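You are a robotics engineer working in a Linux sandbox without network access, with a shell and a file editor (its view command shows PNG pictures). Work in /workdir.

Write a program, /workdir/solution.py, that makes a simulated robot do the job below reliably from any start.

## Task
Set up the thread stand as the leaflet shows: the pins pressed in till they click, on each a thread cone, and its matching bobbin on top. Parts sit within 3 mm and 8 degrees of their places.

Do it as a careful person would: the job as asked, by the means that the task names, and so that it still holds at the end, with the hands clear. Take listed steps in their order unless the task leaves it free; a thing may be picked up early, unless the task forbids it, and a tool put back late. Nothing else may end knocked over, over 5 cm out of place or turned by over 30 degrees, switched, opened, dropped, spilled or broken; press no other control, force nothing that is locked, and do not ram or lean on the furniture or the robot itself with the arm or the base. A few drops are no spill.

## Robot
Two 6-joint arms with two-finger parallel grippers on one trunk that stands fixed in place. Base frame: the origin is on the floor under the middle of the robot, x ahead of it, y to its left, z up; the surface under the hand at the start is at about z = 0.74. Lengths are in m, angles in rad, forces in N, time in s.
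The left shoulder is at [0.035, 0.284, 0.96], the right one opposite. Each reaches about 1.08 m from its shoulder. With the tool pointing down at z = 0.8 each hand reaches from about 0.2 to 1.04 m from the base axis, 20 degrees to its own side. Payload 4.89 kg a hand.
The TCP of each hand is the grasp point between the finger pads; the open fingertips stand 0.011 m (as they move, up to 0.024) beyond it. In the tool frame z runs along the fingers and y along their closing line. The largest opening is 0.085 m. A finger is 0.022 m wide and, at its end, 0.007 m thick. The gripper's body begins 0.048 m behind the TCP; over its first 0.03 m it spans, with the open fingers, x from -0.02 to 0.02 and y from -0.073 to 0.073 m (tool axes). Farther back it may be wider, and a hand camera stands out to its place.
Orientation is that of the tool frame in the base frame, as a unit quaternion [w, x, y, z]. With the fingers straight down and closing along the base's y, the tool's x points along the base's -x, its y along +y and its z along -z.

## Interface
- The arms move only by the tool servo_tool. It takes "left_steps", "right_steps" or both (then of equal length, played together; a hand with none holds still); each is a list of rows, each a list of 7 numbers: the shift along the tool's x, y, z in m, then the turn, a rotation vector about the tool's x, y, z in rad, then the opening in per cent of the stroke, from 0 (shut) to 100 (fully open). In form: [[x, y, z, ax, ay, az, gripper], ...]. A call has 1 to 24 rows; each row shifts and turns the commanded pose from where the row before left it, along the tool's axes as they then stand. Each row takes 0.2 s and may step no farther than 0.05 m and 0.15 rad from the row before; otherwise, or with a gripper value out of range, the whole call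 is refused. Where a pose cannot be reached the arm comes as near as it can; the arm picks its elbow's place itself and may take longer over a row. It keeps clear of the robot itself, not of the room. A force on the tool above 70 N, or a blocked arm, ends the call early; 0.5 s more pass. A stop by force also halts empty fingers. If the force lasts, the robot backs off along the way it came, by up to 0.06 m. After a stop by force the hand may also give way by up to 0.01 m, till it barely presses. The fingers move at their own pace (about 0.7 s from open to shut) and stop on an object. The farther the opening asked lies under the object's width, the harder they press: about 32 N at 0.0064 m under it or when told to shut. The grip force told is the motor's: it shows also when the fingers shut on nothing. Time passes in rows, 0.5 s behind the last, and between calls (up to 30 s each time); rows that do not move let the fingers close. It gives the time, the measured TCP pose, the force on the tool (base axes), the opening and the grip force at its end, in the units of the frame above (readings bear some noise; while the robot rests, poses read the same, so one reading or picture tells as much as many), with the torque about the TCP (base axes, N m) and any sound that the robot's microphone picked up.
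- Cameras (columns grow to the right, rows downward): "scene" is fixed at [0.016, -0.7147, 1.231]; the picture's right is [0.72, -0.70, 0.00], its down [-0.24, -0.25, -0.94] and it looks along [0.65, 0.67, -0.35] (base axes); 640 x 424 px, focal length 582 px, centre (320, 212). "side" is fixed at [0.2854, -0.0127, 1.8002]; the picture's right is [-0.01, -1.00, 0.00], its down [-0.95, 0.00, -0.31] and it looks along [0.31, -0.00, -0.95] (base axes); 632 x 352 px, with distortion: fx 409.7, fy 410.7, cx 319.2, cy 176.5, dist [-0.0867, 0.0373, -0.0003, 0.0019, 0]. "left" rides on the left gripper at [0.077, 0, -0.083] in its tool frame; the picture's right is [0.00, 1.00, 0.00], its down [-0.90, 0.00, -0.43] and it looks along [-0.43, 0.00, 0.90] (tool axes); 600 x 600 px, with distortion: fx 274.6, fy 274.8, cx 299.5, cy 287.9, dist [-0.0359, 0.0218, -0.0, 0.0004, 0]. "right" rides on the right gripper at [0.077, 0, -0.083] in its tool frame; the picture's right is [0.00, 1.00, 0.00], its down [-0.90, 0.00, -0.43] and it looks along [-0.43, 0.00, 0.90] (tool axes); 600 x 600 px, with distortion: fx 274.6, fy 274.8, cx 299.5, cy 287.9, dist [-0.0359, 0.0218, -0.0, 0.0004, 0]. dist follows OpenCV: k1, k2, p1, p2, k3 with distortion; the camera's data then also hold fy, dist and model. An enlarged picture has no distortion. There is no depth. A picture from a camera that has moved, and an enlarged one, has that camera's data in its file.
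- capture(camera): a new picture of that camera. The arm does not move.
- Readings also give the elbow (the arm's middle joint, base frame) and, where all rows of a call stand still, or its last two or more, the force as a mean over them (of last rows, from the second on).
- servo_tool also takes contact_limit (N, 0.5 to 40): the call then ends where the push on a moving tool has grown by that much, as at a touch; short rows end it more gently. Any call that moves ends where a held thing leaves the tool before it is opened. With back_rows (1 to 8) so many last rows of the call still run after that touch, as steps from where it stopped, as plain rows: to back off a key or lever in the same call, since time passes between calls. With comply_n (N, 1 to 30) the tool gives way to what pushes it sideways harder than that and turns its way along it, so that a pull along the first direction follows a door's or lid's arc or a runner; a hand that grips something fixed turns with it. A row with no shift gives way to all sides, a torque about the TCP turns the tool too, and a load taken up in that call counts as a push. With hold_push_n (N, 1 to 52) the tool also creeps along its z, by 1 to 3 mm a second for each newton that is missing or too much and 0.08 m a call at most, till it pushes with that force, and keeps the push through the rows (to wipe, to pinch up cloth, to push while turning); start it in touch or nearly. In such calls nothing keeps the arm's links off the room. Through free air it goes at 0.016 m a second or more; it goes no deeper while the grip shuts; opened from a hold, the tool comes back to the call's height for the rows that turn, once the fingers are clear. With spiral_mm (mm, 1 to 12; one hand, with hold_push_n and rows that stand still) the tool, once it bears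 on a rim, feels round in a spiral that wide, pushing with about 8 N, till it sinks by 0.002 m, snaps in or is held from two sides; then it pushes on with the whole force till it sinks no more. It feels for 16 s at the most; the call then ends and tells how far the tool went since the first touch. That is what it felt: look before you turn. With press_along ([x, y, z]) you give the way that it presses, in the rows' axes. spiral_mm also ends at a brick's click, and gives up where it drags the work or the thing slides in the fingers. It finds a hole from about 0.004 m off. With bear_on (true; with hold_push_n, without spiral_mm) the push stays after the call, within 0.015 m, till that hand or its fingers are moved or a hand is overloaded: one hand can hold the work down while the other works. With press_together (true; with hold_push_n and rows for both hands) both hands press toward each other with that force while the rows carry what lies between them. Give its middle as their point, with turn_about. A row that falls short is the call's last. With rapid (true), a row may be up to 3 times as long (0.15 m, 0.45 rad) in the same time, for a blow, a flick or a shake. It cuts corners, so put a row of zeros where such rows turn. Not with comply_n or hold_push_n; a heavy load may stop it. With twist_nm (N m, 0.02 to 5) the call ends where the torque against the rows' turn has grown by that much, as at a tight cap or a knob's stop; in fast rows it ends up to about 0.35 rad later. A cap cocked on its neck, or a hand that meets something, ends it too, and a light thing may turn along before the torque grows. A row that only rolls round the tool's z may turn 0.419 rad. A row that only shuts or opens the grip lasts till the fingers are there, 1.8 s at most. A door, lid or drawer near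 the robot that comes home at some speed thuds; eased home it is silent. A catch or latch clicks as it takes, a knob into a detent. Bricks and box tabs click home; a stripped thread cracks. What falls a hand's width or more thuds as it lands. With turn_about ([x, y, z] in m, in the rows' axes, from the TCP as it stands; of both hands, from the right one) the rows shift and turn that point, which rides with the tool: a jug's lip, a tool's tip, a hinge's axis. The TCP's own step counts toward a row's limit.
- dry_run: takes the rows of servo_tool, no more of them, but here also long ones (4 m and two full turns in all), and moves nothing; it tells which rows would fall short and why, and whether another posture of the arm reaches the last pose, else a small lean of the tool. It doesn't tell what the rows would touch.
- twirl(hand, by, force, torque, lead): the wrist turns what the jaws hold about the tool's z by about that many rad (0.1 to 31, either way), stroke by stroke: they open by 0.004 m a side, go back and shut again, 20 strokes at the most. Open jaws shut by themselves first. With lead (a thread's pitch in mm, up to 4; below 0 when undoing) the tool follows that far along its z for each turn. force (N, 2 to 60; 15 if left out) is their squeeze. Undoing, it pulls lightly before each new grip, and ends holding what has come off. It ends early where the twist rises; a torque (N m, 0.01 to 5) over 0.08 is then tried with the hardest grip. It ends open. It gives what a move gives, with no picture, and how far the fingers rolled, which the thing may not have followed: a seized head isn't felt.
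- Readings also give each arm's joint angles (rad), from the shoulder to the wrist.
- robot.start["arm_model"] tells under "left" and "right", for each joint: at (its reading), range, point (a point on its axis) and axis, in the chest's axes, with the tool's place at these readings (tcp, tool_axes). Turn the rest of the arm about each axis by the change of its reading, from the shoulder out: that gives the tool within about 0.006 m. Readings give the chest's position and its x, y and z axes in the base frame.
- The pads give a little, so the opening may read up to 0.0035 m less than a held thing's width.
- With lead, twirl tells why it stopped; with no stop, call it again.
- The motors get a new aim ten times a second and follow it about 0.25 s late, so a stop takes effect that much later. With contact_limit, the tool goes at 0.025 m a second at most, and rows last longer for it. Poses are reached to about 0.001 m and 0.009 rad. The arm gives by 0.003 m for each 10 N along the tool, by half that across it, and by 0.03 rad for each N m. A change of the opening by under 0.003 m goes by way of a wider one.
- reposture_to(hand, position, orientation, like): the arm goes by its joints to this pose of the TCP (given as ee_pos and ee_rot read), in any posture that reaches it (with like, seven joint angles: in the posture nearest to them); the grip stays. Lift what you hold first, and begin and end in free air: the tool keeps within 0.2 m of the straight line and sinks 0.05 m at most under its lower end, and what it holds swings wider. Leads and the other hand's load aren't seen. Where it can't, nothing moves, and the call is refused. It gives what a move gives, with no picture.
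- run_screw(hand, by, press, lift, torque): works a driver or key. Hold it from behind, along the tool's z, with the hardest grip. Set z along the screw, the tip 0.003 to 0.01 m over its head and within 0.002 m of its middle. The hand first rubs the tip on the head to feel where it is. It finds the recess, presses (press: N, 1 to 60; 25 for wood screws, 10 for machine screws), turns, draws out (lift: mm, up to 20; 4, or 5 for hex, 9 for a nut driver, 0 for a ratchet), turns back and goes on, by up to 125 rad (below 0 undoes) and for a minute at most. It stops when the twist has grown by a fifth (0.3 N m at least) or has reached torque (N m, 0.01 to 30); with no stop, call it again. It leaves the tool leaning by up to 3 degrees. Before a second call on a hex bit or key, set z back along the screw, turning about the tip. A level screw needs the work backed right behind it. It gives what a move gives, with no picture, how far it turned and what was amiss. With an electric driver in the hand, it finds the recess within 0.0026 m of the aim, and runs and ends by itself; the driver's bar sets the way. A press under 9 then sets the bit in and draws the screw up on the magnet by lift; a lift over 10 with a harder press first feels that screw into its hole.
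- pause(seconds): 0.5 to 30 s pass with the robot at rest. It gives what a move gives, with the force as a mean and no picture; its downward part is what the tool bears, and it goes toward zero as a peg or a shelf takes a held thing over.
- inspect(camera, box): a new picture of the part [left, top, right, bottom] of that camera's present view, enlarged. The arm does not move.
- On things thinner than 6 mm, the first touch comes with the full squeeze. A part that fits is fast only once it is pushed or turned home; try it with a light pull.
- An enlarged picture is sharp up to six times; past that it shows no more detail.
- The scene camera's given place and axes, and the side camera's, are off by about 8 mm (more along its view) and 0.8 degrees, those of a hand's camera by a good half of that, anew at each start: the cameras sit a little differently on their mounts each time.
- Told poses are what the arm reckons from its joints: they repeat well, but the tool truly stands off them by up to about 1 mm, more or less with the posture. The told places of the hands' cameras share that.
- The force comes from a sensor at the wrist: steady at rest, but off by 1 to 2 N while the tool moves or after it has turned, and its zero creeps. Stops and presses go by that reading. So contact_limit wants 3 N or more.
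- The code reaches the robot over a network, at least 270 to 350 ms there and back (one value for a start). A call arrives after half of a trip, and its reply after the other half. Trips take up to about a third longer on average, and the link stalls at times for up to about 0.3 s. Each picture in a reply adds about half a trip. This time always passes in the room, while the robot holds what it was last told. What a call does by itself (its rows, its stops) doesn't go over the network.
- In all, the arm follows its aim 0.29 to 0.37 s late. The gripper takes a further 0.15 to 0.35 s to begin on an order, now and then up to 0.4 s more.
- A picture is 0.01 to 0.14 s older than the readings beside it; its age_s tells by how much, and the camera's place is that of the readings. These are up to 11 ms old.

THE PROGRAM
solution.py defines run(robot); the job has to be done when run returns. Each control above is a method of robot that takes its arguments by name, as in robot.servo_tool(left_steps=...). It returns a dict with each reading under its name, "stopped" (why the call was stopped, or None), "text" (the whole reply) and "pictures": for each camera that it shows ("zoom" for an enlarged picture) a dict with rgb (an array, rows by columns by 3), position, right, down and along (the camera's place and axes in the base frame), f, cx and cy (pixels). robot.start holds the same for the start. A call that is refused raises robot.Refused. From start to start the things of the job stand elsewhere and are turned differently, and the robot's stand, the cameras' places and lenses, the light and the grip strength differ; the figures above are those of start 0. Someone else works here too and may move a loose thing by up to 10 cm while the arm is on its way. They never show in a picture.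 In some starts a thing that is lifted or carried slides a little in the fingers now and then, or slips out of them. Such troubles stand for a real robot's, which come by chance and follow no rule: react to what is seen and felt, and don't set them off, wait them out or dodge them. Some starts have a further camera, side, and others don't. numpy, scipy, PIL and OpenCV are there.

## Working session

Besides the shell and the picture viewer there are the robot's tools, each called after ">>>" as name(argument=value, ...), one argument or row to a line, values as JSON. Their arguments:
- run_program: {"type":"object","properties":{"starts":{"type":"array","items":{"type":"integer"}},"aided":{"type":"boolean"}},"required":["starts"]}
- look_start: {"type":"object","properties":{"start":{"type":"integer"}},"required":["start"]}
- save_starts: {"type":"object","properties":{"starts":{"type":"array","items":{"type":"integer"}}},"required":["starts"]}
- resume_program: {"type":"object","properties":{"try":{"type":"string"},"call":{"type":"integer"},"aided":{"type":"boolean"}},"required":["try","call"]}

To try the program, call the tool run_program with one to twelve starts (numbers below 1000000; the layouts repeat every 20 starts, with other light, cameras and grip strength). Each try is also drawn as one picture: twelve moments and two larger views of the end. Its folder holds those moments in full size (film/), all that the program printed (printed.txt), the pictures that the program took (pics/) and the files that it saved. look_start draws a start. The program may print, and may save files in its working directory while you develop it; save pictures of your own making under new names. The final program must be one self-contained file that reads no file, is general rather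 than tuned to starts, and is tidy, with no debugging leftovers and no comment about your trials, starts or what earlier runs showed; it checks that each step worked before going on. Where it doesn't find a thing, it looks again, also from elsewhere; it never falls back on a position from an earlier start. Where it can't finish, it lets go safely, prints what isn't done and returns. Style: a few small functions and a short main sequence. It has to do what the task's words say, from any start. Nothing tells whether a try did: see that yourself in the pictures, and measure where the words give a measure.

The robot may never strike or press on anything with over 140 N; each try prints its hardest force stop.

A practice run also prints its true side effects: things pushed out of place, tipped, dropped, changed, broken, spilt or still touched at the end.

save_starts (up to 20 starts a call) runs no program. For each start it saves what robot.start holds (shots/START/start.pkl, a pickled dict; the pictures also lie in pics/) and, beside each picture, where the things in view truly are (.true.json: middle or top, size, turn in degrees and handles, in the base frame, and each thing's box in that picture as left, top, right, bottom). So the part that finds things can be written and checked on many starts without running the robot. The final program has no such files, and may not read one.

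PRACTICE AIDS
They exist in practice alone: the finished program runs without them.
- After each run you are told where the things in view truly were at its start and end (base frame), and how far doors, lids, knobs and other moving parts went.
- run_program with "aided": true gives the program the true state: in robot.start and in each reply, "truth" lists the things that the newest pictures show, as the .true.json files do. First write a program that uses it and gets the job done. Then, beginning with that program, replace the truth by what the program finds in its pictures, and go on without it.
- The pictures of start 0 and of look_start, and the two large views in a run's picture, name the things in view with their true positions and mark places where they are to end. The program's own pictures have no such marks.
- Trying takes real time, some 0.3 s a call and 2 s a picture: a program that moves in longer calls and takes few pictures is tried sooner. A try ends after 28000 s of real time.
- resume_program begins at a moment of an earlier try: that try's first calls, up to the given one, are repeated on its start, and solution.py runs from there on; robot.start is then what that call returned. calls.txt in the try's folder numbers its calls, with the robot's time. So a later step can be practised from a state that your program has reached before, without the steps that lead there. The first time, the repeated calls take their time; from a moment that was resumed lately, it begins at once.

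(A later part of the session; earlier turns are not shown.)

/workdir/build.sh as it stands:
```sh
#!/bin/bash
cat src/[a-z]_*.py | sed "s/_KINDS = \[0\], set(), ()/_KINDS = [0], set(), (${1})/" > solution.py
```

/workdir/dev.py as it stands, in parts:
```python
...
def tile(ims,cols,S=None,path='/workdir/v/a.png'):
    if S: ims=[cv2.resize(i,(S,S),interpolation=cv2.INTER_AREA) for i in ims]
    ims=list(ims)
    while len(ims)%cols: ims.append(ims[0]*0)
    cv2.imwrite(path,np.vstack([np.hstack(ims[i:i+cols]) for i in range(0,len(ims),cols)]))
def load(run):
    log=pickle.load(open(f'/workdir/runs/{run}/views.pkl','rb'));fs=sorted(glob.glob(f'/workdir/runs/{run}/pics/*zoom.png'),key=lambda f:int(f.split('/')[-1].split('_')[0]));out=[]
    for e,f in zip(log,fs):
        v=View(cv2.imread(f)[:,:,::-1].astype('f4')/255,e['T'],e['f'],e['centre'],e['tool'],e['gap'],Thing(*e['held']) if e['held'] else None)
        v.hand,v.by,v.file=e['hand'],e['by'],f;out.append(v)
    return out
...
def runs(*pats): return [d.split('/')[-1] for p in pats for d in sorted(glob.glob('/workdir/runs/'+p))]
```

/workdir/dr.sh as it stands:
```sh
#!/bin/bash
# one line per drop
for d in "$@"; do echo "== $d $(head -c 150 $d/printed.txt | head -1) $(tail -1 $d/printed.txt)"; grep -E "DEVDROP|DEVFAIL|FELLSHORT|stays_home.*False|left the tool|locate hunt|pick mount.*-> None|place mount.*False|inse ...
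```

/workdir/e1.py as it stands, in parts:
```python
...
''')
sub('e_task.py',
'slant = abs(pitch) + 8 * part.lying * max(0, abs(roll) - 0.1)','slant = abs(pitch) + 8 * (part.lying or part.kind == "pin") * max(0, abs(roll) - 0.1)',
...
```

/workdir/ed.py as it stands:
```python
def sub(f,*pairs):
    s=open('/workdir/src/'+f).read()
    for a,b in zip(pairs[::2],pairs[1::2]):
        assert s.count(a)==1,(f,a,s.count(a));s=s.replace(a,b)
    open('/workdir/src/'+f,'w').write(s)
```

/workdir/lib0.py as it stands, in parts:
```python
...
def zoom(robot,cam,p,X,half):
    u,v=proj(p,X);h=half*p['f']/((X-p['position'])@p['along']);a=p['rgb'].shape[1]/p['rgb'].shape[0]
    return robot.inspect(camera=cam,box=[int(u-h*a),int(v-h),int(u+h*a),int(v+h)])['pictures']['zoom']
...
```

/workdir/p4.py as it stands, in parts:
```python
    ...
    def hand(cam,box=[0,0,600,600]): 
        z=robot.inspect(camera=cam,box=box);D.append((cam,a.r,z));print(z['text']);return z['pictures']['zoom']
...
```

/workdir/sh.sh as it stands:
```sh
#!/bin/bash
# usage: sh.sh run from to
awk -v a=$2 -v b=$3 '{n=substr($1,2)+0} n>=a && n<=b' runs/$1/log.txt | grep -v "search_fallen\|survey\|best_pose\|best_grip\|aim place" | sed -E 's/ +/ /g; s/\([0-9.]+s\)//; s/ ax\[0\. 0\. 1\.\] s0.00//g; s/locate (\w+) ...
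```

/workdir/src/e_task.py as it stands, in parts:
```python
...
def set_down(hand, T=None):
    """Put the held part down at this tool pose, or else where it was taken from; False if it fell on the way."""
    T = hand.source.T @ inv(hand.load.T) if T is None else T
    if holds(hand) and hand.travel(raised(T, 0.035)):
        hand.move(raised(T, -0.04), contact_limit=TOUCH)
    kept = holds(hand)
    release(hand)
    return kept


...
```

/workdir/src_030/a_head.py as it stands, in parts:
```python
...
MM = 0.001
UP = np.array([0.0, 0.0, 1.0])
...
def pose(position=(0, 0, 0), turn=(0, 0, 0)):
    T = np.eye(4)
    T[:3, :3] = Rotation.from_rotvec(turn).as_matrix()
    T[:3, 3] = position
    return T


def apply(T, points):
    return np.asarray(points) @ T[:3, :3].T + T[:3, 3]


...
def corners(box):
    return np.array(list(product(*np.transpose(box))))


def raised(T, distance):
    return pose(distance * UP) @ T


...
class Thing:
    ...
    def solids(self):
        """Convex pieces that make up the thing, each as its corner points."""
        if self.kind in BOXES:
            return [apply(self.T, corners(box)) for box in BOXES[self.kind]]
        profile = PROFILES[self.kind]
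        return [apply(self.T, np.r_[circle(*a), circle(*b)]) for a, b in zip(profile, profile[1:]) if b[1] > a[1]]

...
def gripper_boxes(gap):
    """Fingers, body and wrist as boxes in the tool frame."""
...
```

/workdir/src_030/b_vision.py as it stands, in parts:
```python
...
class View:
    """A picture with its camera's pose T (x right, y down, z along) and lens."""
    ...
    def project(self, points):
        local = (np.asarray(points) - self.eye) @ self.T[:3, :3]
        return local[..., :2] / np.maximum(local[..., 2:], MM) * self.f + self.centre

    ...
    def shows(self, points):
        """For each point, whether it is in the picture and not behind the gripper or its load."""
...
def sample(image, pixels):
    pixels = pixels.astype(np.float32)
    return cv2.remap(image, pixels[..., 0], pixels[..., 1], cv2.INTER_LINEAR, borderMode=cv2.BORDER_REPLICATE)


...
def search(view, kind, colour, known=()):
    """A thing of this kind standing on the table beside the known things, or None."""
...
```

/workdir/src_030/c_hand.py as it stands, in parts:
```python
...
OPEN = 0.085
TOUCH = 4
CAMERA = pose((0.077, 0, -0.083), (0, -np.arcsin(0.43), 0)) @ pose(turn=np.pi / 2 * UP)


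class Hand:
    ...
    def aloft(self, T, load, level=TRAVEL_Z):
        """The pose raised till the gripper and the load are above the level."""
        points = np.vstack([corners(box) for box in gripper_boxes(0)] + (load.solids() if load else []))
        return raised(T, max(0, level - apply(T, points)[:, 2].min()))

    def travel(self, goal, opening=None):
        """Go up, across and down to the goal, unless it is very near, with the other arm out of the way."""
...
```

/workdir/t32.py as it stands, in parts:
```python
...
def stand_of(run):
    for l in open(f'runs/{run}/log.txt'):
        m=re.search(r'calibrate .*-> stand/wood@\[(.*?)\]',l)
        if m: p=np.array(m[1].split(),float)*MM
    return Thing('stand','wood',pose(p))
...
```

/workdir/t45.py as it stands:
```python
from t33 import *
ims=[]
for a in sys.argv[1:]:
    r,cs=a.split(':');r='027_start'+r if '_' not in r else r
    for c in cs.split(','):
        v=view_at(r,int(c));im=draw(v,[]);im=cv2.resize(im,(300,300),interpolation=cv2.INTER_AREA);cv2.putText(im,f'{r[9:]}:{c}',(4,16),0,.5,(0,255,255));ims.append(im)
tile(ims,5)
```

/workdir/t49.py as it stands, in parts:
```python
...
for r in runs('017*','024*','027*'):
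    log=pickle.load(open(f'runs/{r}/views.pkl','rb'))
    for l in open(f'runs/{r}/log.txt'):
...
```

```bash
cd /workdir && W=900 ./dr.sh runs/030*; grep -c "heard: snap" runs/030*/log.txt; grep "locate aim" runs/030_start18/log.txt | sed -E 's/ t=.*-> / /' | cut -c1-90; python - <<'EOF'
import re,glob,numpy as np
for f in sorted(glob.glob('/workdir/runs/0[23][09]_*/log.txt')):
    for l in open(f):
        m=re.search(r' F \[(.*?)\]',l)
        if m:
            F=np.array(m[1].split(','),float)
            if np.hypot(F[0],F[1])>7 or abs(F[2])>16: print(f.split('/')[-2],re.sub(' +',' ',l)[:150].strip())
EOF
```

```text
== runs/030_start12 Stopped: DEV END. t [231, 565.8] cpu 120

#46 DROP at row 2 of 17;
#77 DROP at row 14 of 15;#101 set_clear;
#124 DROP at row 2 of 15;
#175 DROP at row 2 of 18;
#206 DROP at row 3 of 17;

== runs/030_start18 Stopped: DEV END. t [279, 827.7] cpu 276

#46 DROP at row 2 of 17;#63 aim place right pin red -> None ;
#79 DROP at row 2 of 15;#102 set_clear;#113 aim place right pin orange -> None ;#115 aim place right pin orange -> None ;#117 aim place right pin orange -> None ;#119 aim place right pin orange -> None ;#121 aim place right pin orange -> None ;#123 aim place right pin orange -> None ;#125 aim place right pin orange -> None ;#149 set_clear;
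#174 DROP at row 3 of 15;#175 heard: thud;
#221 DROP at row 2 of 18;
#252 DROP at row 16 of 17;

== runs/030_start3 Stopped: DEV END. t [268, 684.9] cpu 183

#46 DROP at row 3 of 17;#47 heard: thud;#66 insert place right T[672.7 44.4 867.5][ 0.264 0. -0.001] -> False ;
#82 DROP at row 3 of 22;#83 heard: thud;
#115 DROP at row 14 of 15;
#144 DROP at row 18 of 19;#167 set_clear;#176 heard: thud | stopped in row 14 (right hand): the held thing left the tool; the commanded pose is now the;
#209 DROP at row 2 of 18;#229 insert place right T[599.6 -33.2 845.3][ 0.519 -0.492 -0. ] -> False ;
#245 DROP at row 16 of 17;

== runs/030_start7 Stopped: DEV END. t [224, 513.4] cpu 102

#46 DROP at row 16 of 17;#48 LEFT;
#79 DROP at row 14 of 15;
#108 DROP at row 17 of 18;
#137 DROP at row 3 of 19;#138 heard: thud;
#168 DROP at row 2 of 18;
#199 DROP at row 3 of 17;

runs/030_start12/log.txt:6
runs/030_start18/log.txt:6
runs/030_start3/log.txt:6
runs/030_start7/log.txt:6
#65 hole/dark@[719.3  -6.9 787. ] ax[0. 0. 1.] s0.99 (0.0s)
#160 hole/dark@[720.9 -66.6 787. ] ax[0. 0. 1.] s0.99 (0.0s)
#191 hole/dark@[ 720.  -140.3  787. ] ax[0. 0. 1.] s0.99 (0.0s)
#207 hole/dark@[653.4   8.  765. ] ax[0. 0. 1.] s0.99 (0.0s)
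#238 hole/dark@[652.2 -65.9 765. ] ax[ 0. -0.  1.] s0.99 (0.0s)
#271 hole/dark@[ 651.6 -140.1  765. ] ax[0. 0. 1.] s0.99 (0.0s)
020_start13 #136 t=1430 servo r 8 [582.3 49.4 817.9] F [-4.8, 5.4, 1.1] gap 38.8 0.2
020_start13 #144 t=1464 servo r 8 [583.2 49.6 817.4] F [-4.7, 5.2, 1.5] gap 38.8 0.1
020_start13 #166 t=1563 servo r 22 [582. 50.8 925.2] F [-4.6, 5.5, 1.2] gap 38.8 0.1
020_start13 #168 t=1567 servo r 8 [582.9 49.7 818. ] F [-4.7, 5.6, 1.2] gap 38.8 0.0
020_start13 #176 t=1601 servo r 8 [582.1 49.1 817.9] F [-4.9, 5.2, 1.3] gap 38.8 0.1
029_start11 #138 t=441 servo r 24 [ 646.1 -137.7 997.8] F [2.5, -6.6, 4.0] gap 5.9 30.0
029_start11 #139 t=443 servo r 8 [ 655.1 -108.9 912.1] F [2.4, -7.4, 4.6] gap 5.9 30.5
029_start11 #141 t=446 servo r 2 [ 655. -108.8 887.9] F [2.8, -7.2, 4.2] gap 5.9 30.1
029_start11 #216 t=730 servo r 10 [587.5 35.9 890.5] F [2.4, -7.4, 4.6] gap 5.9 30.2
029_start11 #218 t=733 servo r 2 [588.3 34.7 866.7] F [2.7, -7.2, 4.8] gap 5.9 29.9
030_start12 #88 t=255 servo r 21 [814.4 -78.1 924.7] F [2.8, 6.7, 3.1] gap 14.1 0.0
030_start12 #90 t=260 servo r 9 [814.6 -78.1 798.3] F [2.6, 6.5, 3.1] gap 14.1 0.0
030_start12 #92 t=264 servo r 2 [814. -79.4 798.4] F [2.6, 6.8, 3.2] gap 14.1 0.0
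030_start18 #127 t=417 servo r 4 [536.9 12.6 804.7] F [-1.1, -11.2, 23.3] gap 5.6 40.3
```

```bash
cd /workdir && ./sh.sh 030_start18 96 150 170 | grep -v "view"; python t45.py 030_start18:105,107,113,115,125,63
```

```text
#96 r 1 [ 745.4 -269.8 796.2] F [0.0, -0.2, 1.3] gap 16.8 0.0 
#97 r 1 [ 745.4 -269.8 796.5] F [-0.1, 0.0, 1.4] gap 8.8 41.9 
#97 pick -> right 
#98 r 23 [531.5 -31.3 813. ] F [-0.5, -0.6, 0.7] gap 8.8 41.6 
#99 r 2 cl4 [531.6 -31.2 778.2] F [-0.7, 0.0, 1.4] gap 8.8 41.7 stopped in row 2 (right hand): TOUCH
#100 r 1 [531.6 -31.2 778.2] F [-0.1, -0.3, 0.6] gap 8.8 41.8 
#101 r 1 [531.6 -31.2 778.2] F [0.1, 0.1, 0.5] gap 16.8 0.1 
#102 r 5 [531.8 -31.3 925.3] F [-0.3, 0.4, -0.6] gap 16.8 0.0 
#102 set_down set_clear right T[530.9 -31.1 778.6][ 3.017 -0.004 0.077] -> True 
#102 set_clear mount (right left) right pin/white@[719.2 -80.9 775. ] -> None 
#102 choose -> (pin/white@[528.9 -49.8 752.5] ax[ 0.129 0.989 -0.07 ] s0.92 pin/white@[719.2 -80.9 775. ]) 
#103 r 23 [539.1 17.6 919.9] F [2.7, 3.2, 0.1] gap 14.0 0.1 
#104 pick -> pin/white@[526.9 -50.7 751.7] ax[ 0.124 0.99 -0.061] s0.89 
#105 r 9 [536.8 16.4 794.6] F [2.1, 3.5, 0.3] gap 14.0 0.0 
#106 pick -> pin/white@[527.3 -50.7 751.7] ax[ 0.123 0.991 -0.053] s0.95 
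#107 r 2 [536.7 16.4 794.9] F [2.1, 3.2, -0.6] gap 14.0 0.1 
#108 r 2 cl4 [536.9 16.5 763.2] F [0.2, 0.2, 2.6] gap 14.0 0.1 stopped in row 2 (right hand): TOUCH
#109 r 1 [536.9 16.5 763.2] F [0.2, 0.2, 1.7] gap 14.0 0.0 
#110 r 1 [536.8 16.5 763.3] F [-0.1, 0.4, 1.6] gap 5.9 40.0 
#110 pick -> right 
#111 r 24 [707.6 -87.8 939.5] F [-0.5, -3.0, 0.0] gap 5.6 40.2 
#112 r 3 [707.8 -88. 883.6] F [-0.6, -2.8, -0.2] gap 5.6 39.4 
#113 see_load -> pin/white@[719.5 -81.9 817.8] ax[ 0.001 -0.002 1. ] s0.38 
#113 see_load -> pin/white@[726.5 -77.2 818.3] ax[-0.078 -0.075 0.994] s0.35 
#114 r 2 [707.6 -87. 883.8] F [0.1, -2.8, 0.5] gap 5.6 39.7 
#115 see_load -> pin/white@[720.3 -81.3 818. ] ax[-0.003 0.003 1. ] s0.37 
#115 see_load -> pin/white@[719.6 -82. 817.6] ax[-0. 0.013 1. ] s0.38 
#116 r 2 [706.6 -87.5 882.8] F [-0.2, -2.8, 0.2] gap 5.6 39.7 
#117 see_load -> pin/white@[719.3 -81.9 817.3] ax[-0.002 0.004 1. ] s0.39 
#117 see_load -> pin/white@[726.3 -78. 813.2] ax[-0.113 -0.045 0.993] s0.38 
#118 r 2 [707.9 -88.2 883.6] F [-0.7, -2.9, 0.1] gap 5.6 39.2 
#119 see_load -> pin/white@[719.6 -82. 817.8] ax[ 0.002 -0.004 1. ] s0.36 
#119 see_load -> pin/white@[718.7 -82.8 818.2] ax[0.016 0.018 1. ] s0.33 
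#120 r 2 [707.5 -87.1 883.7] F [-0.7, -3.2, 0.1] gap 5.6 40.0 
#121 see_load -> pin/white@[719.3 -81.3 818. ] ax[-0.001 0.003 1. ] s0.31 
#121 see_load -> pin/white@[719.1 -80.4 818. ] ax[ 0.009 -0.024 1. ] s0.36 
#122 r 2 [707.5 -87.2 882.5] F [-0.7, -2.6, -0.2] gap 5.6 39.6 
#123 see_load -> pin/white@[719.7 -81.1 817.4] ax[-0.002 0.003 1. ] s0.35 
#123 see_load -> pin/white@[725.6 -78.5 814.8] ax[-0.086 -0.036 0.996] s0.40 
#124 r 2 [706.7 -87.7 883.8] F [-0.3, -2.3, 0.0] gap 5.6 39.3 
#125 see_load -> pin/white@[719.5 -81.4 820.4] ax[ 0.001 -0.004 1. ] s0.37 
#125 see_load -> pin/white@[726. -77.3 818.4] ax[-0.091 -0.072 0.993] s0.38 
#125 place place right pin orange -> False 
#126 r 24 [536.4 15.8 890.3] F [0.5, 0.3, 0.9] gap 5.6 39.6 
#127 r 4 [536.9 12.6 804.7] F [-1.1, -11.2, 23.3] gap 5.6 40.3 
#128 r 2 cl4 [536.9 14.2 802.7] F [0.1, -0.1, -0.6] gap 5.6 39.2 stopped in row 1 (right hand): TOUCH
#129 r 1 [536.7 15.2 803.5] F [0.0, 0.1, -0.2] gap 5.6 39.3 
#130 r 1 [536.7 15.2 803.4] F [0.0, 0.4, 0.2] gap 14.0 0.1 
#131 r 4 [535.7 15.6 920.7] F [0.2, 0.0, -0.1] gap 14.0 0.1 
#131 set_down mount right -> True 
#132 r 22 [ 575.7 15. 1020.8] F [0.6, -1.2, 0.0] gap 14.0 0.0 
#134 r 8 [577.4 2.6 929.1] F [0.6, -1.1, 0.3] gap 14.0 0.0 
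#135 note pin/white@[540.9 50.9 751.5] ax[-0.106 -0.993 -0.056] s0.93
#135 choose -> (pin/white@[540.9 50.9 751.5] ax[-0.106 -0.993 -0.056] s0.93 None) 
#136 r 21 [537.5 2. 925. ] F [3.3, 0.0, 1.0] gap 14.0 0.0 
#137 pick -> pin/white@[540.9 51.2 751.7] ax[-0.105 -0.992 -0.066] s0.87 
#138 r 9 [536.9 1.7 798.3] F [3.4, 0.5, 1.3] gap 14.0 0.1 
#139 pick -> pin/white@[540.8 51. 752.5] ax[-0.104 -0.992 -0.068] s0.92 
#140 r 2 [536.9 1.6 798.5] F [3.3, 0.4, 1.0] gap 14.0 0.1 
#141 r 2 cl4 [537.5 1. 767.6] F [1.0, 0.0, 1.1] gap 14.0 0.2 stopped in row 2 (right hand): TOUCH
#142 r 1 [537.5 0.9 767.7] F [0.5, -0.3, 0.7] gap 14.0 0.0 
#143 r 1 [537.5 0.9 767.6] F [0.4, -0.1, 0.2] gap 5.9 39.5 
#143 pick -> right 
#144 r 24 [537.6 2.5 924.9] F [-2.8, -1.9, -0.9] gap 5.9 39.8 
#145 r 16 [537.2 2.1 803.7] F [-4.7, -2.4, -1.7] gap 5.9 39.8 
#146 r 2 cl4 [537. 1.9 767.5] F [0.2, -0.3, 2.1] gap 5.9 39.8 stopped in row 2 (right hand): TOUCH
#147 r 1 [537. 1.9 767.5] F [0.2, -0.7, 1.1] gap 5.9 39.6 
#148 r 1 [537. 1.9 767.6] F [0.2, -0.1, 1.0] gap 14.0 0.0 
#149 r 5 [537.3 1.9 924.4] F [0.0, -0.5, 0.4] gap 14.0 0.1 
#149 set_down set_clear right T[535. 0.8 768.6][1.439 0.042 0.001] -> True 
#149 set_clear mount (right left) right pin/white@[719.2 -80.9 775. ] -> None 
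#149 choose -> (pin/white@[528.9 -49.8 752.5] ax[ 0.129 0.989 -0.07 ] s0.92 pin/white@[719.2 -80.9 775. ]) 
#150 r 15 [538.8 17.5 919.9] F [1.3, 2.1, 0.3] gap 14.0 0.0 Traceback (most recent call last):
  File "/workdir/t45.py", line 6, in <module>
    v=view_at(r,int(c));im=draw(v,[]);im=cv2.resize(im,(300,300),interpolation=cv2.INTER_AREA);cv2.putText(im,f'{r[9:]}:{c}',(4,16),0,.5,(0,255,255));ims.append(im)
  File "/workdir/dev.py", line 41, in view_at
    e,f=log[idx[call]],fs[idx[call]+len(fs)-len(log)]
            ~~~^^^^^^
KeyError: 105
```

View /workdir/v/a.png

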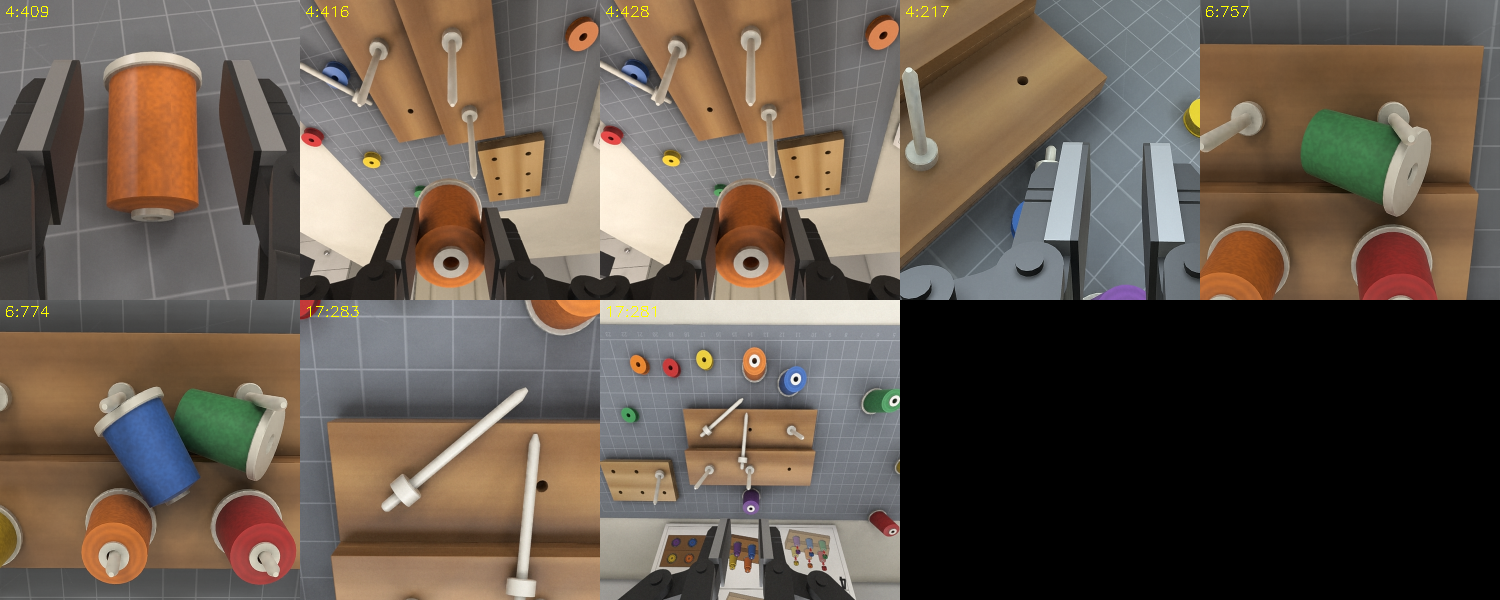

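```bash
cd /workdir && python t45.py 030_start18:104,106,113,115,125,63,65 027_start4:416 030_start3:63,226 && ./sh.sh 030_start18 55 66 170 | grep -v view
```

```text
#55 r 8 [ 737.9 -266.8 924.9] F [1.6, 1.2, 0.6] gap 19.9 0.1 
#56 pick -> pin/white@[ 736.1 -267.9 748.7] ax[ 0.002 -0. 1. ] s0.92 
#57 r 13 [ 737.9 -267.5 887.5] F [0.6, 0.1, 0.1] gap 19.9 0.0 
#58 pick -> pin/white@[ 736.4 -268. 749. ] ax[0.002 0.002 1. ] s0.93 
#59 r 2 [ 737.9 -267.5 887.7] F [0.5, 0.3, 0.2] gap 19.9 0.1 
#60 r 3 cl4 [ 738.1 -267.7 839.8] F [-0.2, 0.3, -0.1] gap 19.9 0.0 
#61 r 1 [ 738.1 -267.8 839.8] F [-0.3, 0.2, -0.2] gap 5.9 39.5 
#61 pick -> right 
#62 r 17 [720.3 -5. 907. ] F [-0.2, -0.2, -0.1] gap 5.6 40.0 
#63 see_load -> pin/white@[720.4 -5.7 802.8] ax[-0.009 0.003 1. ] s0.93 
#63 see_load -> pin/white@[721.3 -4.6 818.3] ax[-0.213 -0.202 0.956] s0.59 
#64 r 10 [721.9 -5.9 920.7] F [-0.4, 0.1, 0.0] gap 5.6 40.6 
#65 see_load -> pin/white@[720.5 -5.9 816.4] ax[ 0.002 -0.003 1. ] s0.95 
#65 see_load -> pin/white@[720.5 -5.9 816.4] ax[ 0.001 -0.004 1. ] s0.95 
#65 aim -> hole/dark@[719.3 -6.9 787. ] ax[0. 0. 1.] s0.99 
#66 r 2 [720. -6.8 896.5] F [0.1, 0.0, -0.1] gap 5.6 40.2 
```

View /workdir/v/a.png

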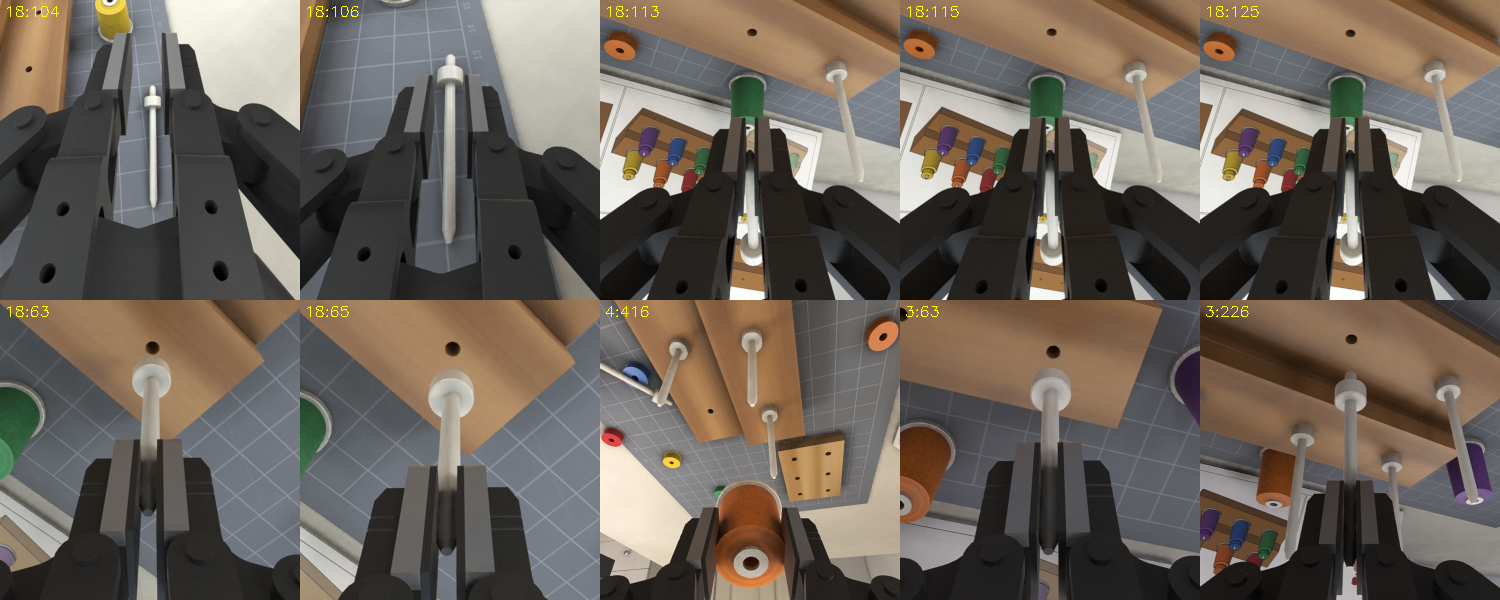

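```bash
cd /workdir && python - <<'EOF'
from ed import sub
sub('c_hand.py','''        """The pose raised till the gripper and the load are above the level."""
        points = np.vstack([corners(box) for box in gripper_boxes(0)] + (load.solids() if load else []))
        return raised(T, max(0, level - apply(T, points)[:, 2].min()))
''','''        """The pose raised till the gripper and the load, however it may swing between the pads, are above the level."""
        lowest = min(apply(T, corners(box))[:, 2].min() for box in gripper_boxes(0))
        if load:
            lowest = min(lowest, apply(T, PADS)[2] - norm((load.points - PADS)[:, ::2], axis=1).max())
        return raised(T, max(0, level - lowest))
''','TOUCH = 4\n','TOUCH = 4\nPADS = 12 * MM * UP\n')
sub('e_task.py','hand.travel(raised(T, 0.035)):','hand.travel(raised(T, hand.load.length + 0.02)):')
EOF
python t15.py; grep -E "note pin.*ax\[.* 0\.9[0-9]*\]" runs/030*/log.txt | cut -c1-140; grep -E "note pin.*ax\[.* 0\.8[0-9]*\]" runs/030*/log.txt | cut -c1-140
```

```text
0 [ 0.69 -0.03] r r r r r r r l l l l l r r r r r l 7
1 [0.64 0.02] l r r r r r l l l l l l r r r r l r 8
2 [ 0.64 -0.03] r r r r r r l l l l l l r l r l l r 9
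3 [ 0.64 -0.03] r r r r r r l r l r l l r l rp0.25(1.9 1.1) l r l 10
4 [0.74 0.02] rp-0.25 r r r r r l l l l l l r rp-0.25 l r l r 8
5 [0.64 0.07] r r l r r r l l l r r l r l l l l l 9
6 [0.64 0.02] l r r r r r l l l l l l l r l r r r 8
7 [ 0.64 -0.13] r r r r r r r l r l r r r l r l r r 7
8 [ 0.64 -0.03] r r r r r r r l l l l l r l l l l r 8
9 [ 0.64 -0.03] r r r r r r r r l l l l r l l r l r 7
10 [0.74 0.02] rp-0.25 r r r r r l l l l l l r rp-0.25 l r l l 7
11 [ 0.64 -0.03] r r r r r r r l l r l l r l r r l rp-0.25 8
12 [ 0.69 -0.08] r r r r r r l l r l l l r r r l r r 7
13 [0.64 0.02] l r r r r r l l l l l r r r l r r l 8
14 [ 0.69 -0.13] r r r r r r l l lp-0.25 l r l r l r r r l 7
15 [ 0.74 -0.13] r r r r r r l r rp-0.25 l l lp-0.25 r r r r l r 7
16 [ 0.64 -0.03] r r r r r r r r l r l l r r l r r r 7
17 [0.69 0.07] lp-0.25 r r r r r l r l l r l r r r r r r 9
18 [ 0.69 -0.08] r r r r r r l l r r l l r r r r r r 8
19 [0.69 0.07] lp-0.25 r r r r r l l l l l l r r l r l l 9
runs/030_start18/log.txt:#262 t=790   note pin/white@[ 653.2 -139.5  758.8] ax[ 0.013 -0.06   0.998] s0.90
runs/030_start7/log.txt:#56 t=161   note pin/white@[670.9 -58.3 781.2] ax[-0.067 -0.053  0.996] s0.88
runs/030_start7/log.txt:#176 t=410   note pin/white@[ 685.5 -413.1  755.1] ax[ 0.297 -0.299  0.907] s0.87
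runs/030_start18/log.txt:#182 t=582   note pin/white@[ 734.  -300.9  755.9] ax[ 0.315 -0.318  0.894] s0.89
runs/030_start3/log.txt:#90 t=219   note pin/white@[ 740.4 -214.9  756.7] ax[-0.391 -0.395  0.831] s0.91
runs/030_start3/log.txt:#217 t=570   note pin/white@[ 688.8 -314.9  755.9] ax[0.314 0.318 0.894] s0.94
```

```bash
cd /workdir && cat > t51.py <<'EOF'
from t33 import *
ims=[];done={}
for r in runs('017*','012*','024*','029*','030*','013*','014*','016*'):
    n=int(r.split('start')[1])
    if n%20 in done: continue
    try: st=stand_of(r);log=pickle.load(open(f'runs/{r}/views.pkl','rb'))
    except Exception as e: continue
    L=st.T@pose((0.194,0,0),(0,.45,0));fs=sorted(glob.glob(f'runs/{r}/pics/*zoom.png'),key=lambda f:int(f.split('/')[-1].split('_')[0]))
    y,z=np.meshgrid(np.linspace(.23,-.23,380),np.linspace(.17,0,140));P=apply(L,np.dstack([0*y,y,z]))
    best=max(range(min(len(log),20)),key=lambda i:View(np.zeros((600,600,3)),log[i]['T'],log[i]['f'],log[i]['centre'],log[i]['tool'],log[i]['gap']).shows(P[::10,130::10].reshape(-1,3)).mean())
    e=log[best];v=View(cv2.imread(fs[best]),e['T'],e['f'],e['centre'],e['tool'],e['gap']);im=sample(v.rgb,v.project(P));cv2.putText(im,str(n),(4,16),0,.6,(0,0,255),2);done[n%20]=im
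print(sorted(done));tile([done[k] for k in sorted(done)],4)
EOF
python t51.py
```

```text
[0, 1, 2, 3, 4, 5, 6, 7, 8, 9, 10, 11, 12, 13, 14, 15, 16, 17, 18, 19]
```

View /workdir/v/a.png

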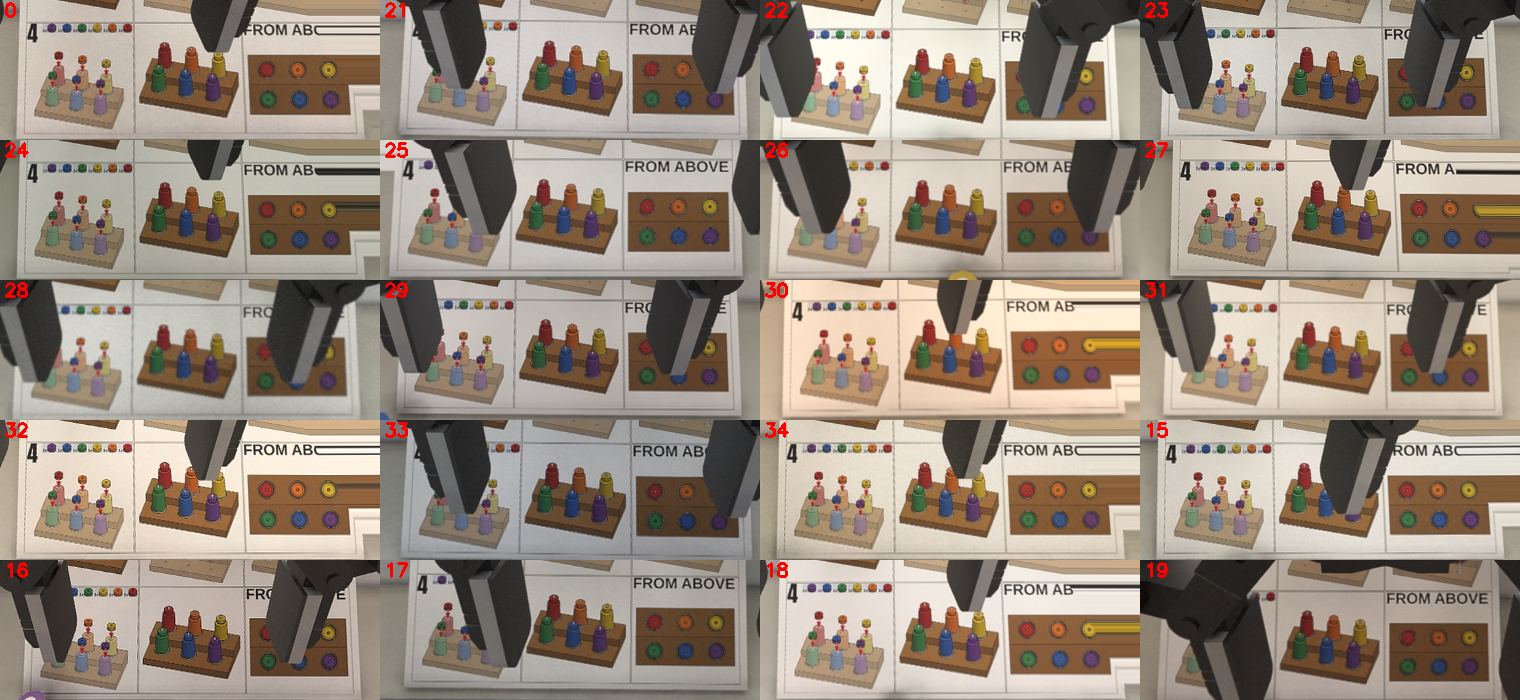

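```bash
cd /workdir && ./build.sh "'cone'," && python -c "import solution"; cp -r src src_031
```

```text
(no output)
```

>>> run_program(
  starts=[1,6,12,15],
)

```text
start 1: the program ran to its end; ended at 1194 s after 397 calls; force stops 0; side effects: none; picture: runs/031_start1/film.png
truly, at the start (base frame, m): red thread cone middle [0.792, 0.34, 0.771], turned -54.0 degrees; large red bobbin middle [0.772, -0.105, 0.749], turned -10.0 degrees; orange thread cone middle [0.782, 0.246, 0.771], turned 76.0 degrees; large orange bobbin middle [0.503, 0.0, 0.749], turned 138.0 degrees; yellow thread cone middle [0.653, 0.351, 0.771], turned 158.0 degrees; large yellow bobbin middle [0.716, -0.319, 0.749], turned 142.0 degrees; green thread cone middle [0.551, 0.349, 0.771], turned -164.0 degrees; large green bobbin middle [0.543, -0.237, 0.749], turned 69.0 degrees; blue thread cone middle [0.481, 0.227, 0.771], turned 33.0 degrees; large blue bobbin middle [0.478, -0.302, 0.749], turned -126.0 degrees; purple thread cone middle [0.483, 0.06, 0.771], turned -101.0 degrees; large purple bobbin middle [0.532, -0.337, 0.749], turned -75.0 degrees; spool pin middle [0.688, -0.167, 0.798], turned -90.0 degrees; spool pin middle [0.688, -0.215, 0.798], turned -90.0 degrees; spool pin middle [0.688, -0.263, 0.798], turned -90.0 degrees; spool pin middle [0.736, -0.167, 0.798], turned -90.0 degrees
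truly, at the end (base frame, m): red thread cone middle [0.671, 0.094, 0.824], turned 53.0 degrees; large red bobbin middle [0.772, -0.105, 0.749], turned -10.0 degrees; orange thread cone middle [0.671, 0.021, 0.824], turned 26.0 degrees; large orange bobbin middle [0.503, 0.0, 0.749], turned 138.0 degrees; yellow thread cone middle [0.671, -0.054, 0.824], turned 133.0 degrees; large yellow bobbin middle [0.716, -0.319, 0.749], turned 142.0 degrees; green thread cone middle [0.603, 0.095, 0.802], turned -83.0 degrees; large green bobbin middle [0.543, -0.237, 0.749], turned 69.0 degrees; blue thread cone middle [0.603, 0.021, 0.802], turned 3.0 degrees; large blue bobbin middle [0.478, -0.302, 0.749], turned -126.0 degrees; purple thread cone middle [0.603, -0.054, 0.802], turned 172.0 degrees; large purple bobbin middle [0.532, -0.337, 0.749], turned -75.0 degrees; spool pin middle [0.671, 0.094, 0.824], turned -91.0 degrees; spool pin middle [0.671, -0.054, 0.824], turned -105.0 degrees; spool pin middle [0.603, 0.02, 0.802], turned -91.0 degrees; spool pin middle [0.671, 0.02, 0.824], turned -120.0 degrees
Stopped: DEV END.
Not done: red bobbin, orange bobbin, yellow bobbin, green bobbin, blue bobbin, purple bobbin
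t [397, 1194.2] cpu 386

start 6: the program ran to its end; ended at 1297 s after 425 calls; force stops 0; side effects: none; picture: runs/031_start6/film.png
truly, at the start (base frame, m): red thread cone middle [0.762, 0.064, 0.771], turned 4.0 degrees; large red bobbin middle [0.463, -0.31, 0.749], turned 108.0 degrees; orange thread cone middle [0.715, 0.28, 0.771], turned 52.0 degrees; large orange bobbin middle [0.504, -0.137, 0.749], turned -117.0 degrees; yellow thread cone middle [0.791, 0.0, 0.771], turned 72.0 degrees; large yellow bobbin middle [0.749, -0.099, 0.749], turned 70.0 degrees; green thread cone middle [0.463, 0.174, 0.771], turned 91.0 degrees; large green bobbin middle [0.785, -0.247, 0.749], turned -89.0 degrees; blue thread cone middle [0.579, 0.342, 0.771], turned -20.0 degrees; large blue bobbin middle [0.451, 0.048, 0.749], turned -16.0 degrees; purple thread cone middle [0.743, 0.174, 0.771], turned -164.0 degrees; large purple bobbin middle [0.526, -0.032, 0.749], turned -167.0 degrees; spool pin middle [0.688, -0.167, 0.798], turned -90.0 degrees; spool pin middle [0.688, -0.215, 0.798], turned -90.0 degrees; spool pin middle [0.688, -0.263, 0.798], turned -90.0 degrees; spool pin middle [0.736, -0.167, 0.798], turned -90.0 degrees
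truly, at the end (base frame, m): red thread cone middle [0.669, 0.095, 0.824], turned 53.0 degrees; large red bobbin middle [0.463, -0.31, 0.749], turned 108.0 degrees; orange thread cone middle [0.67, 0.021, 0.824], turned 98.0 degrees; large orange bobbin middle [0.504, -0.137, 0.749], turned -117.0 degrees; yellow thread cone middle [0.671, -0.053, 0.824], turned 83.0 degrees; large yellow bobbin middle [0.749, -0.099, 0.749], turned 70.0 degrees; green thread cone middle [0.603, 0.094, 0.802], turned 52.0 degrees; large green bobbin middle [0.785, -0.247, 0.749], turned -89.0 degrees; blue thread cone middle [0.602, 0.02, 0.802], turned -81.0 degrees; large blue bobbin middle [0.451, 0.048, 0.749], turned -16.0 degrees; purple thread cone middle [0.603, -0.055, 0.802], turned -97.0 degrees; large purple bobbin middle [0.526, -0.032, 0.749], turned -167.0 degrees; spool pin middle [0.67, 0.094, 0.824], turned -90.0 degrees; spool pin middle [0.671, -0.054, 0.824], turned -90.0 degrees; spool pin middle [0.603, 0.02, 0.802], turned -91.0 degrees; spool pin middle [0.671, 0.02, 0.824], turned -105.0 degrees
Stopped: DEV END.
Not done: red bobbin, orange bobbin, yellow bobbin, green bobbin, blue bobbin, purple bobbin
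t [425, 1297.3] cpu 396

start 12: the program ran to its end; ended at 1401 s after 403 calls; force stops 0; side effects: none; picture: runs/031_start12/film.png
truly, at the start (base frame, m): red thread cone middle [0.736, 0.274, 0.771], turned -71.0 degrees; large red bobbin middle [0.525, -0.48, 0.746], turned 0.0 degrees; orange thread cone middle [0.749, 0.08, 0.771], turned -38.0 degrees; large orange bobbin middle [0.659, -0.437, 0.749], turned 161.0 degrees; yellow thread cone middle [0.572, -0.056, 0.771], turned -97.0 degrees; large yellow bobbin middle [0.843, -0.024, 0.749], turned 143.0 degrees; green thread cone middle [0.695, 0.207, 0.771], turned -151.0 degrees; large green bobbin middle [0.52, -0.136, 0.749], turned 11.0 degrees; blue thread cone middle [0.49, 0.042, 0.77], turned -46.0 degrees; large blue bobbin middle [0.838, -0.35, 0.749], turned -54.0 degrees; purple thread cone middle [0.814, 0.176, 0.771], turned -61.0 degrees; large purple bobbin middle [0.823, -0.121, 0.749], turned 118.0 degrees; spool pin middle [0.738, -0.267, 0.798], turned -90.0 degrees; spool pin middle [0.738, -0.315, 0.798], turned -90.0 degrees; spool pin middle [0.738, -0.363, 0.798], turned -90.0 degrees; spool pin middle [0.786, -0.267, 0.798], turned -90.0 degrees
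truly, at the end (base frame, m): red thread cone middle [0.721, -0.006, 0.824], turned 7.0 degrees; large red bobbin middle [0.525, -0.48, 0.746], turned 0.0 degrees; orange thread cone middle [0.721, -0.079, 0.824], turned -38.0 degrees; large orange bobbin middle [0.659, -0.437, 0.749], turned 161.0 degrees; yellow thread cone middle [0.721, -0.153, 0.824], turned -83.0 degrees; large yellow bobbin middle [0.843, -0.024, 0.749], turned 143.0 degrees; green thread cone middle [0.653, -0.006, 0.802], turned -38.0 degrees; large green bobbin middle [0.52, -0.136, 0.749], turned 11.0 degrees; blue thread cone middle [0.309, 0.215, 0.757], turned -33.0 degrees; large blue bobbin middle [0.838, -0.35, 0.749], turned -54.0 degrees; purple thread cone middle [0.814, 0.176, 0.771], turned -61.0 degrees; large purple bobbin middle [0.854, -0.118, 0.749], turned 146.0 degrees; spool pin middle [0.721, -0.006, 0.824], turned -90.0 degrees; spool pin middle [0.721, -0.154, 0.824], turned -120.0 degrees; spool pin middle [0.653, -0.08, 0.802], turned -91.0 degrees; spool pin middle [0.721, -0.08, 0.824], turned -120.0 degrees
DEVFAIL cone blue no blue cone was found
Stopped: no blue cone was found.
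Not done: blue cone, purple cone, red bobbin, orange bobbin, yellow bobbin, green bobbin, blue bobbin, purple bobbin
t [403, 1400.4] cpu 544

start 15: the program ran to its end; ended at 1059 s after 376 calls; force stops 0; side effects: none; picture: runs/031_start15/film.png
truly, at the start (base frame, m): red thread cone middle [0.719, 0.205, 0.771], turned -67.0 degrees; large red bobbin middle [0.887, -0.494, 0.749], turned 151.0 degrees; orange thread cone middle [0.606, -0.094, 0.771], turned -120.0 degrees; large orange bobbin middle [0.737, -0.393, 0.749], turned -85.0 degrees; yellow thread cone middle [0.875, -0.035, 0.771], turned 177.0 degrees; large yellow bobbin middle [0.603, -0.246, 0.749], turned 35.0 degrees; green thread cone middle [0.783, 0.222, 0.771], turned -180.0 degrees; large green bobbin middle [0.77, -0.5, 0.749], turned -102.0 degrees; blue thread cone middle [0.685, 0.118, 0.771], turned -94.0 degrees; large blue bobbin middle [0.546, -0.172, 0.749], turned 63.0 degrees; purple thread cone middle [0.809, 0.098, 0.771], turned 13.0 degrees; large purple bobbin middle [0.817, -0.479, 0.749], turned -10.0 degrees; spool pin middle [0.788, -0.317, 0.798], turned -90.0 degrees; spool pin middle [0.788, -0.365, 0.798], turned -90.0 degrees; spool pin middle [0.788, -0.413, 0.798], turned -90.0 degrees; spool pin middle [0.836, -0.317, 0.798], turned -90.0 degrees
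truly, at the end (base frame, m): red thread cone middle [0.772, -0.057, 0.824], turned 53.0 degrees; large red bobbin middle [0.887, -0.494, 0.749], turned 151.0 degrees; orange thread cone middle [0.771, -0.13, 0.824], turned -172.0 degrees; large orange bobbin middle [0.737, -0.393, 0.749], turned -85.0 degrees; yellow thread cone middle [0.77, -0.204, 0.824], turned 82.0 degrees; large yellow bobbin middle [0.603, -0.246, 0.749], turned 35.0 degrees; green thread cone middle [0.714, -0.108, 0.789], turned 177.0 degrees; large green bobbin middle [0.77, -0.5, 0.749], turned -102.0 degrees; blue thread cone middle [0.685, 0.118, 0.771], turned -94.0 degrees; large blue bobbin middle [0.546, -0.172, 0.749], turned 63.0 degrees; purple thread cone middle [0.809, 0.098, 0.771], turned 13.0 degrees; large purple bobbin middle [0.817, -0.479, 0.749], turned -10.0 degrees; spool pin middle [0.771, -0.056, 0.824], turned -63.0 degrees; spool pin middle [0.771, -0.204, 0.824], turned -75.0 degrees; spool pin middle [0.703, -0.13, 0.802], turned -75.0 degrees; spool pin middle [0.771, -0.13, 0.824], turned -135.0 degrees
DEVFAIL cone green DEV CAP
Stopped: DEV CAP.
Not done: green cone, blue cone, purple cone, red bobbin, orange bobbin, yellow bobbin, green bobbin, blue bobbin, purple bobbin
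t [376, 1058.8] cpu 299
```

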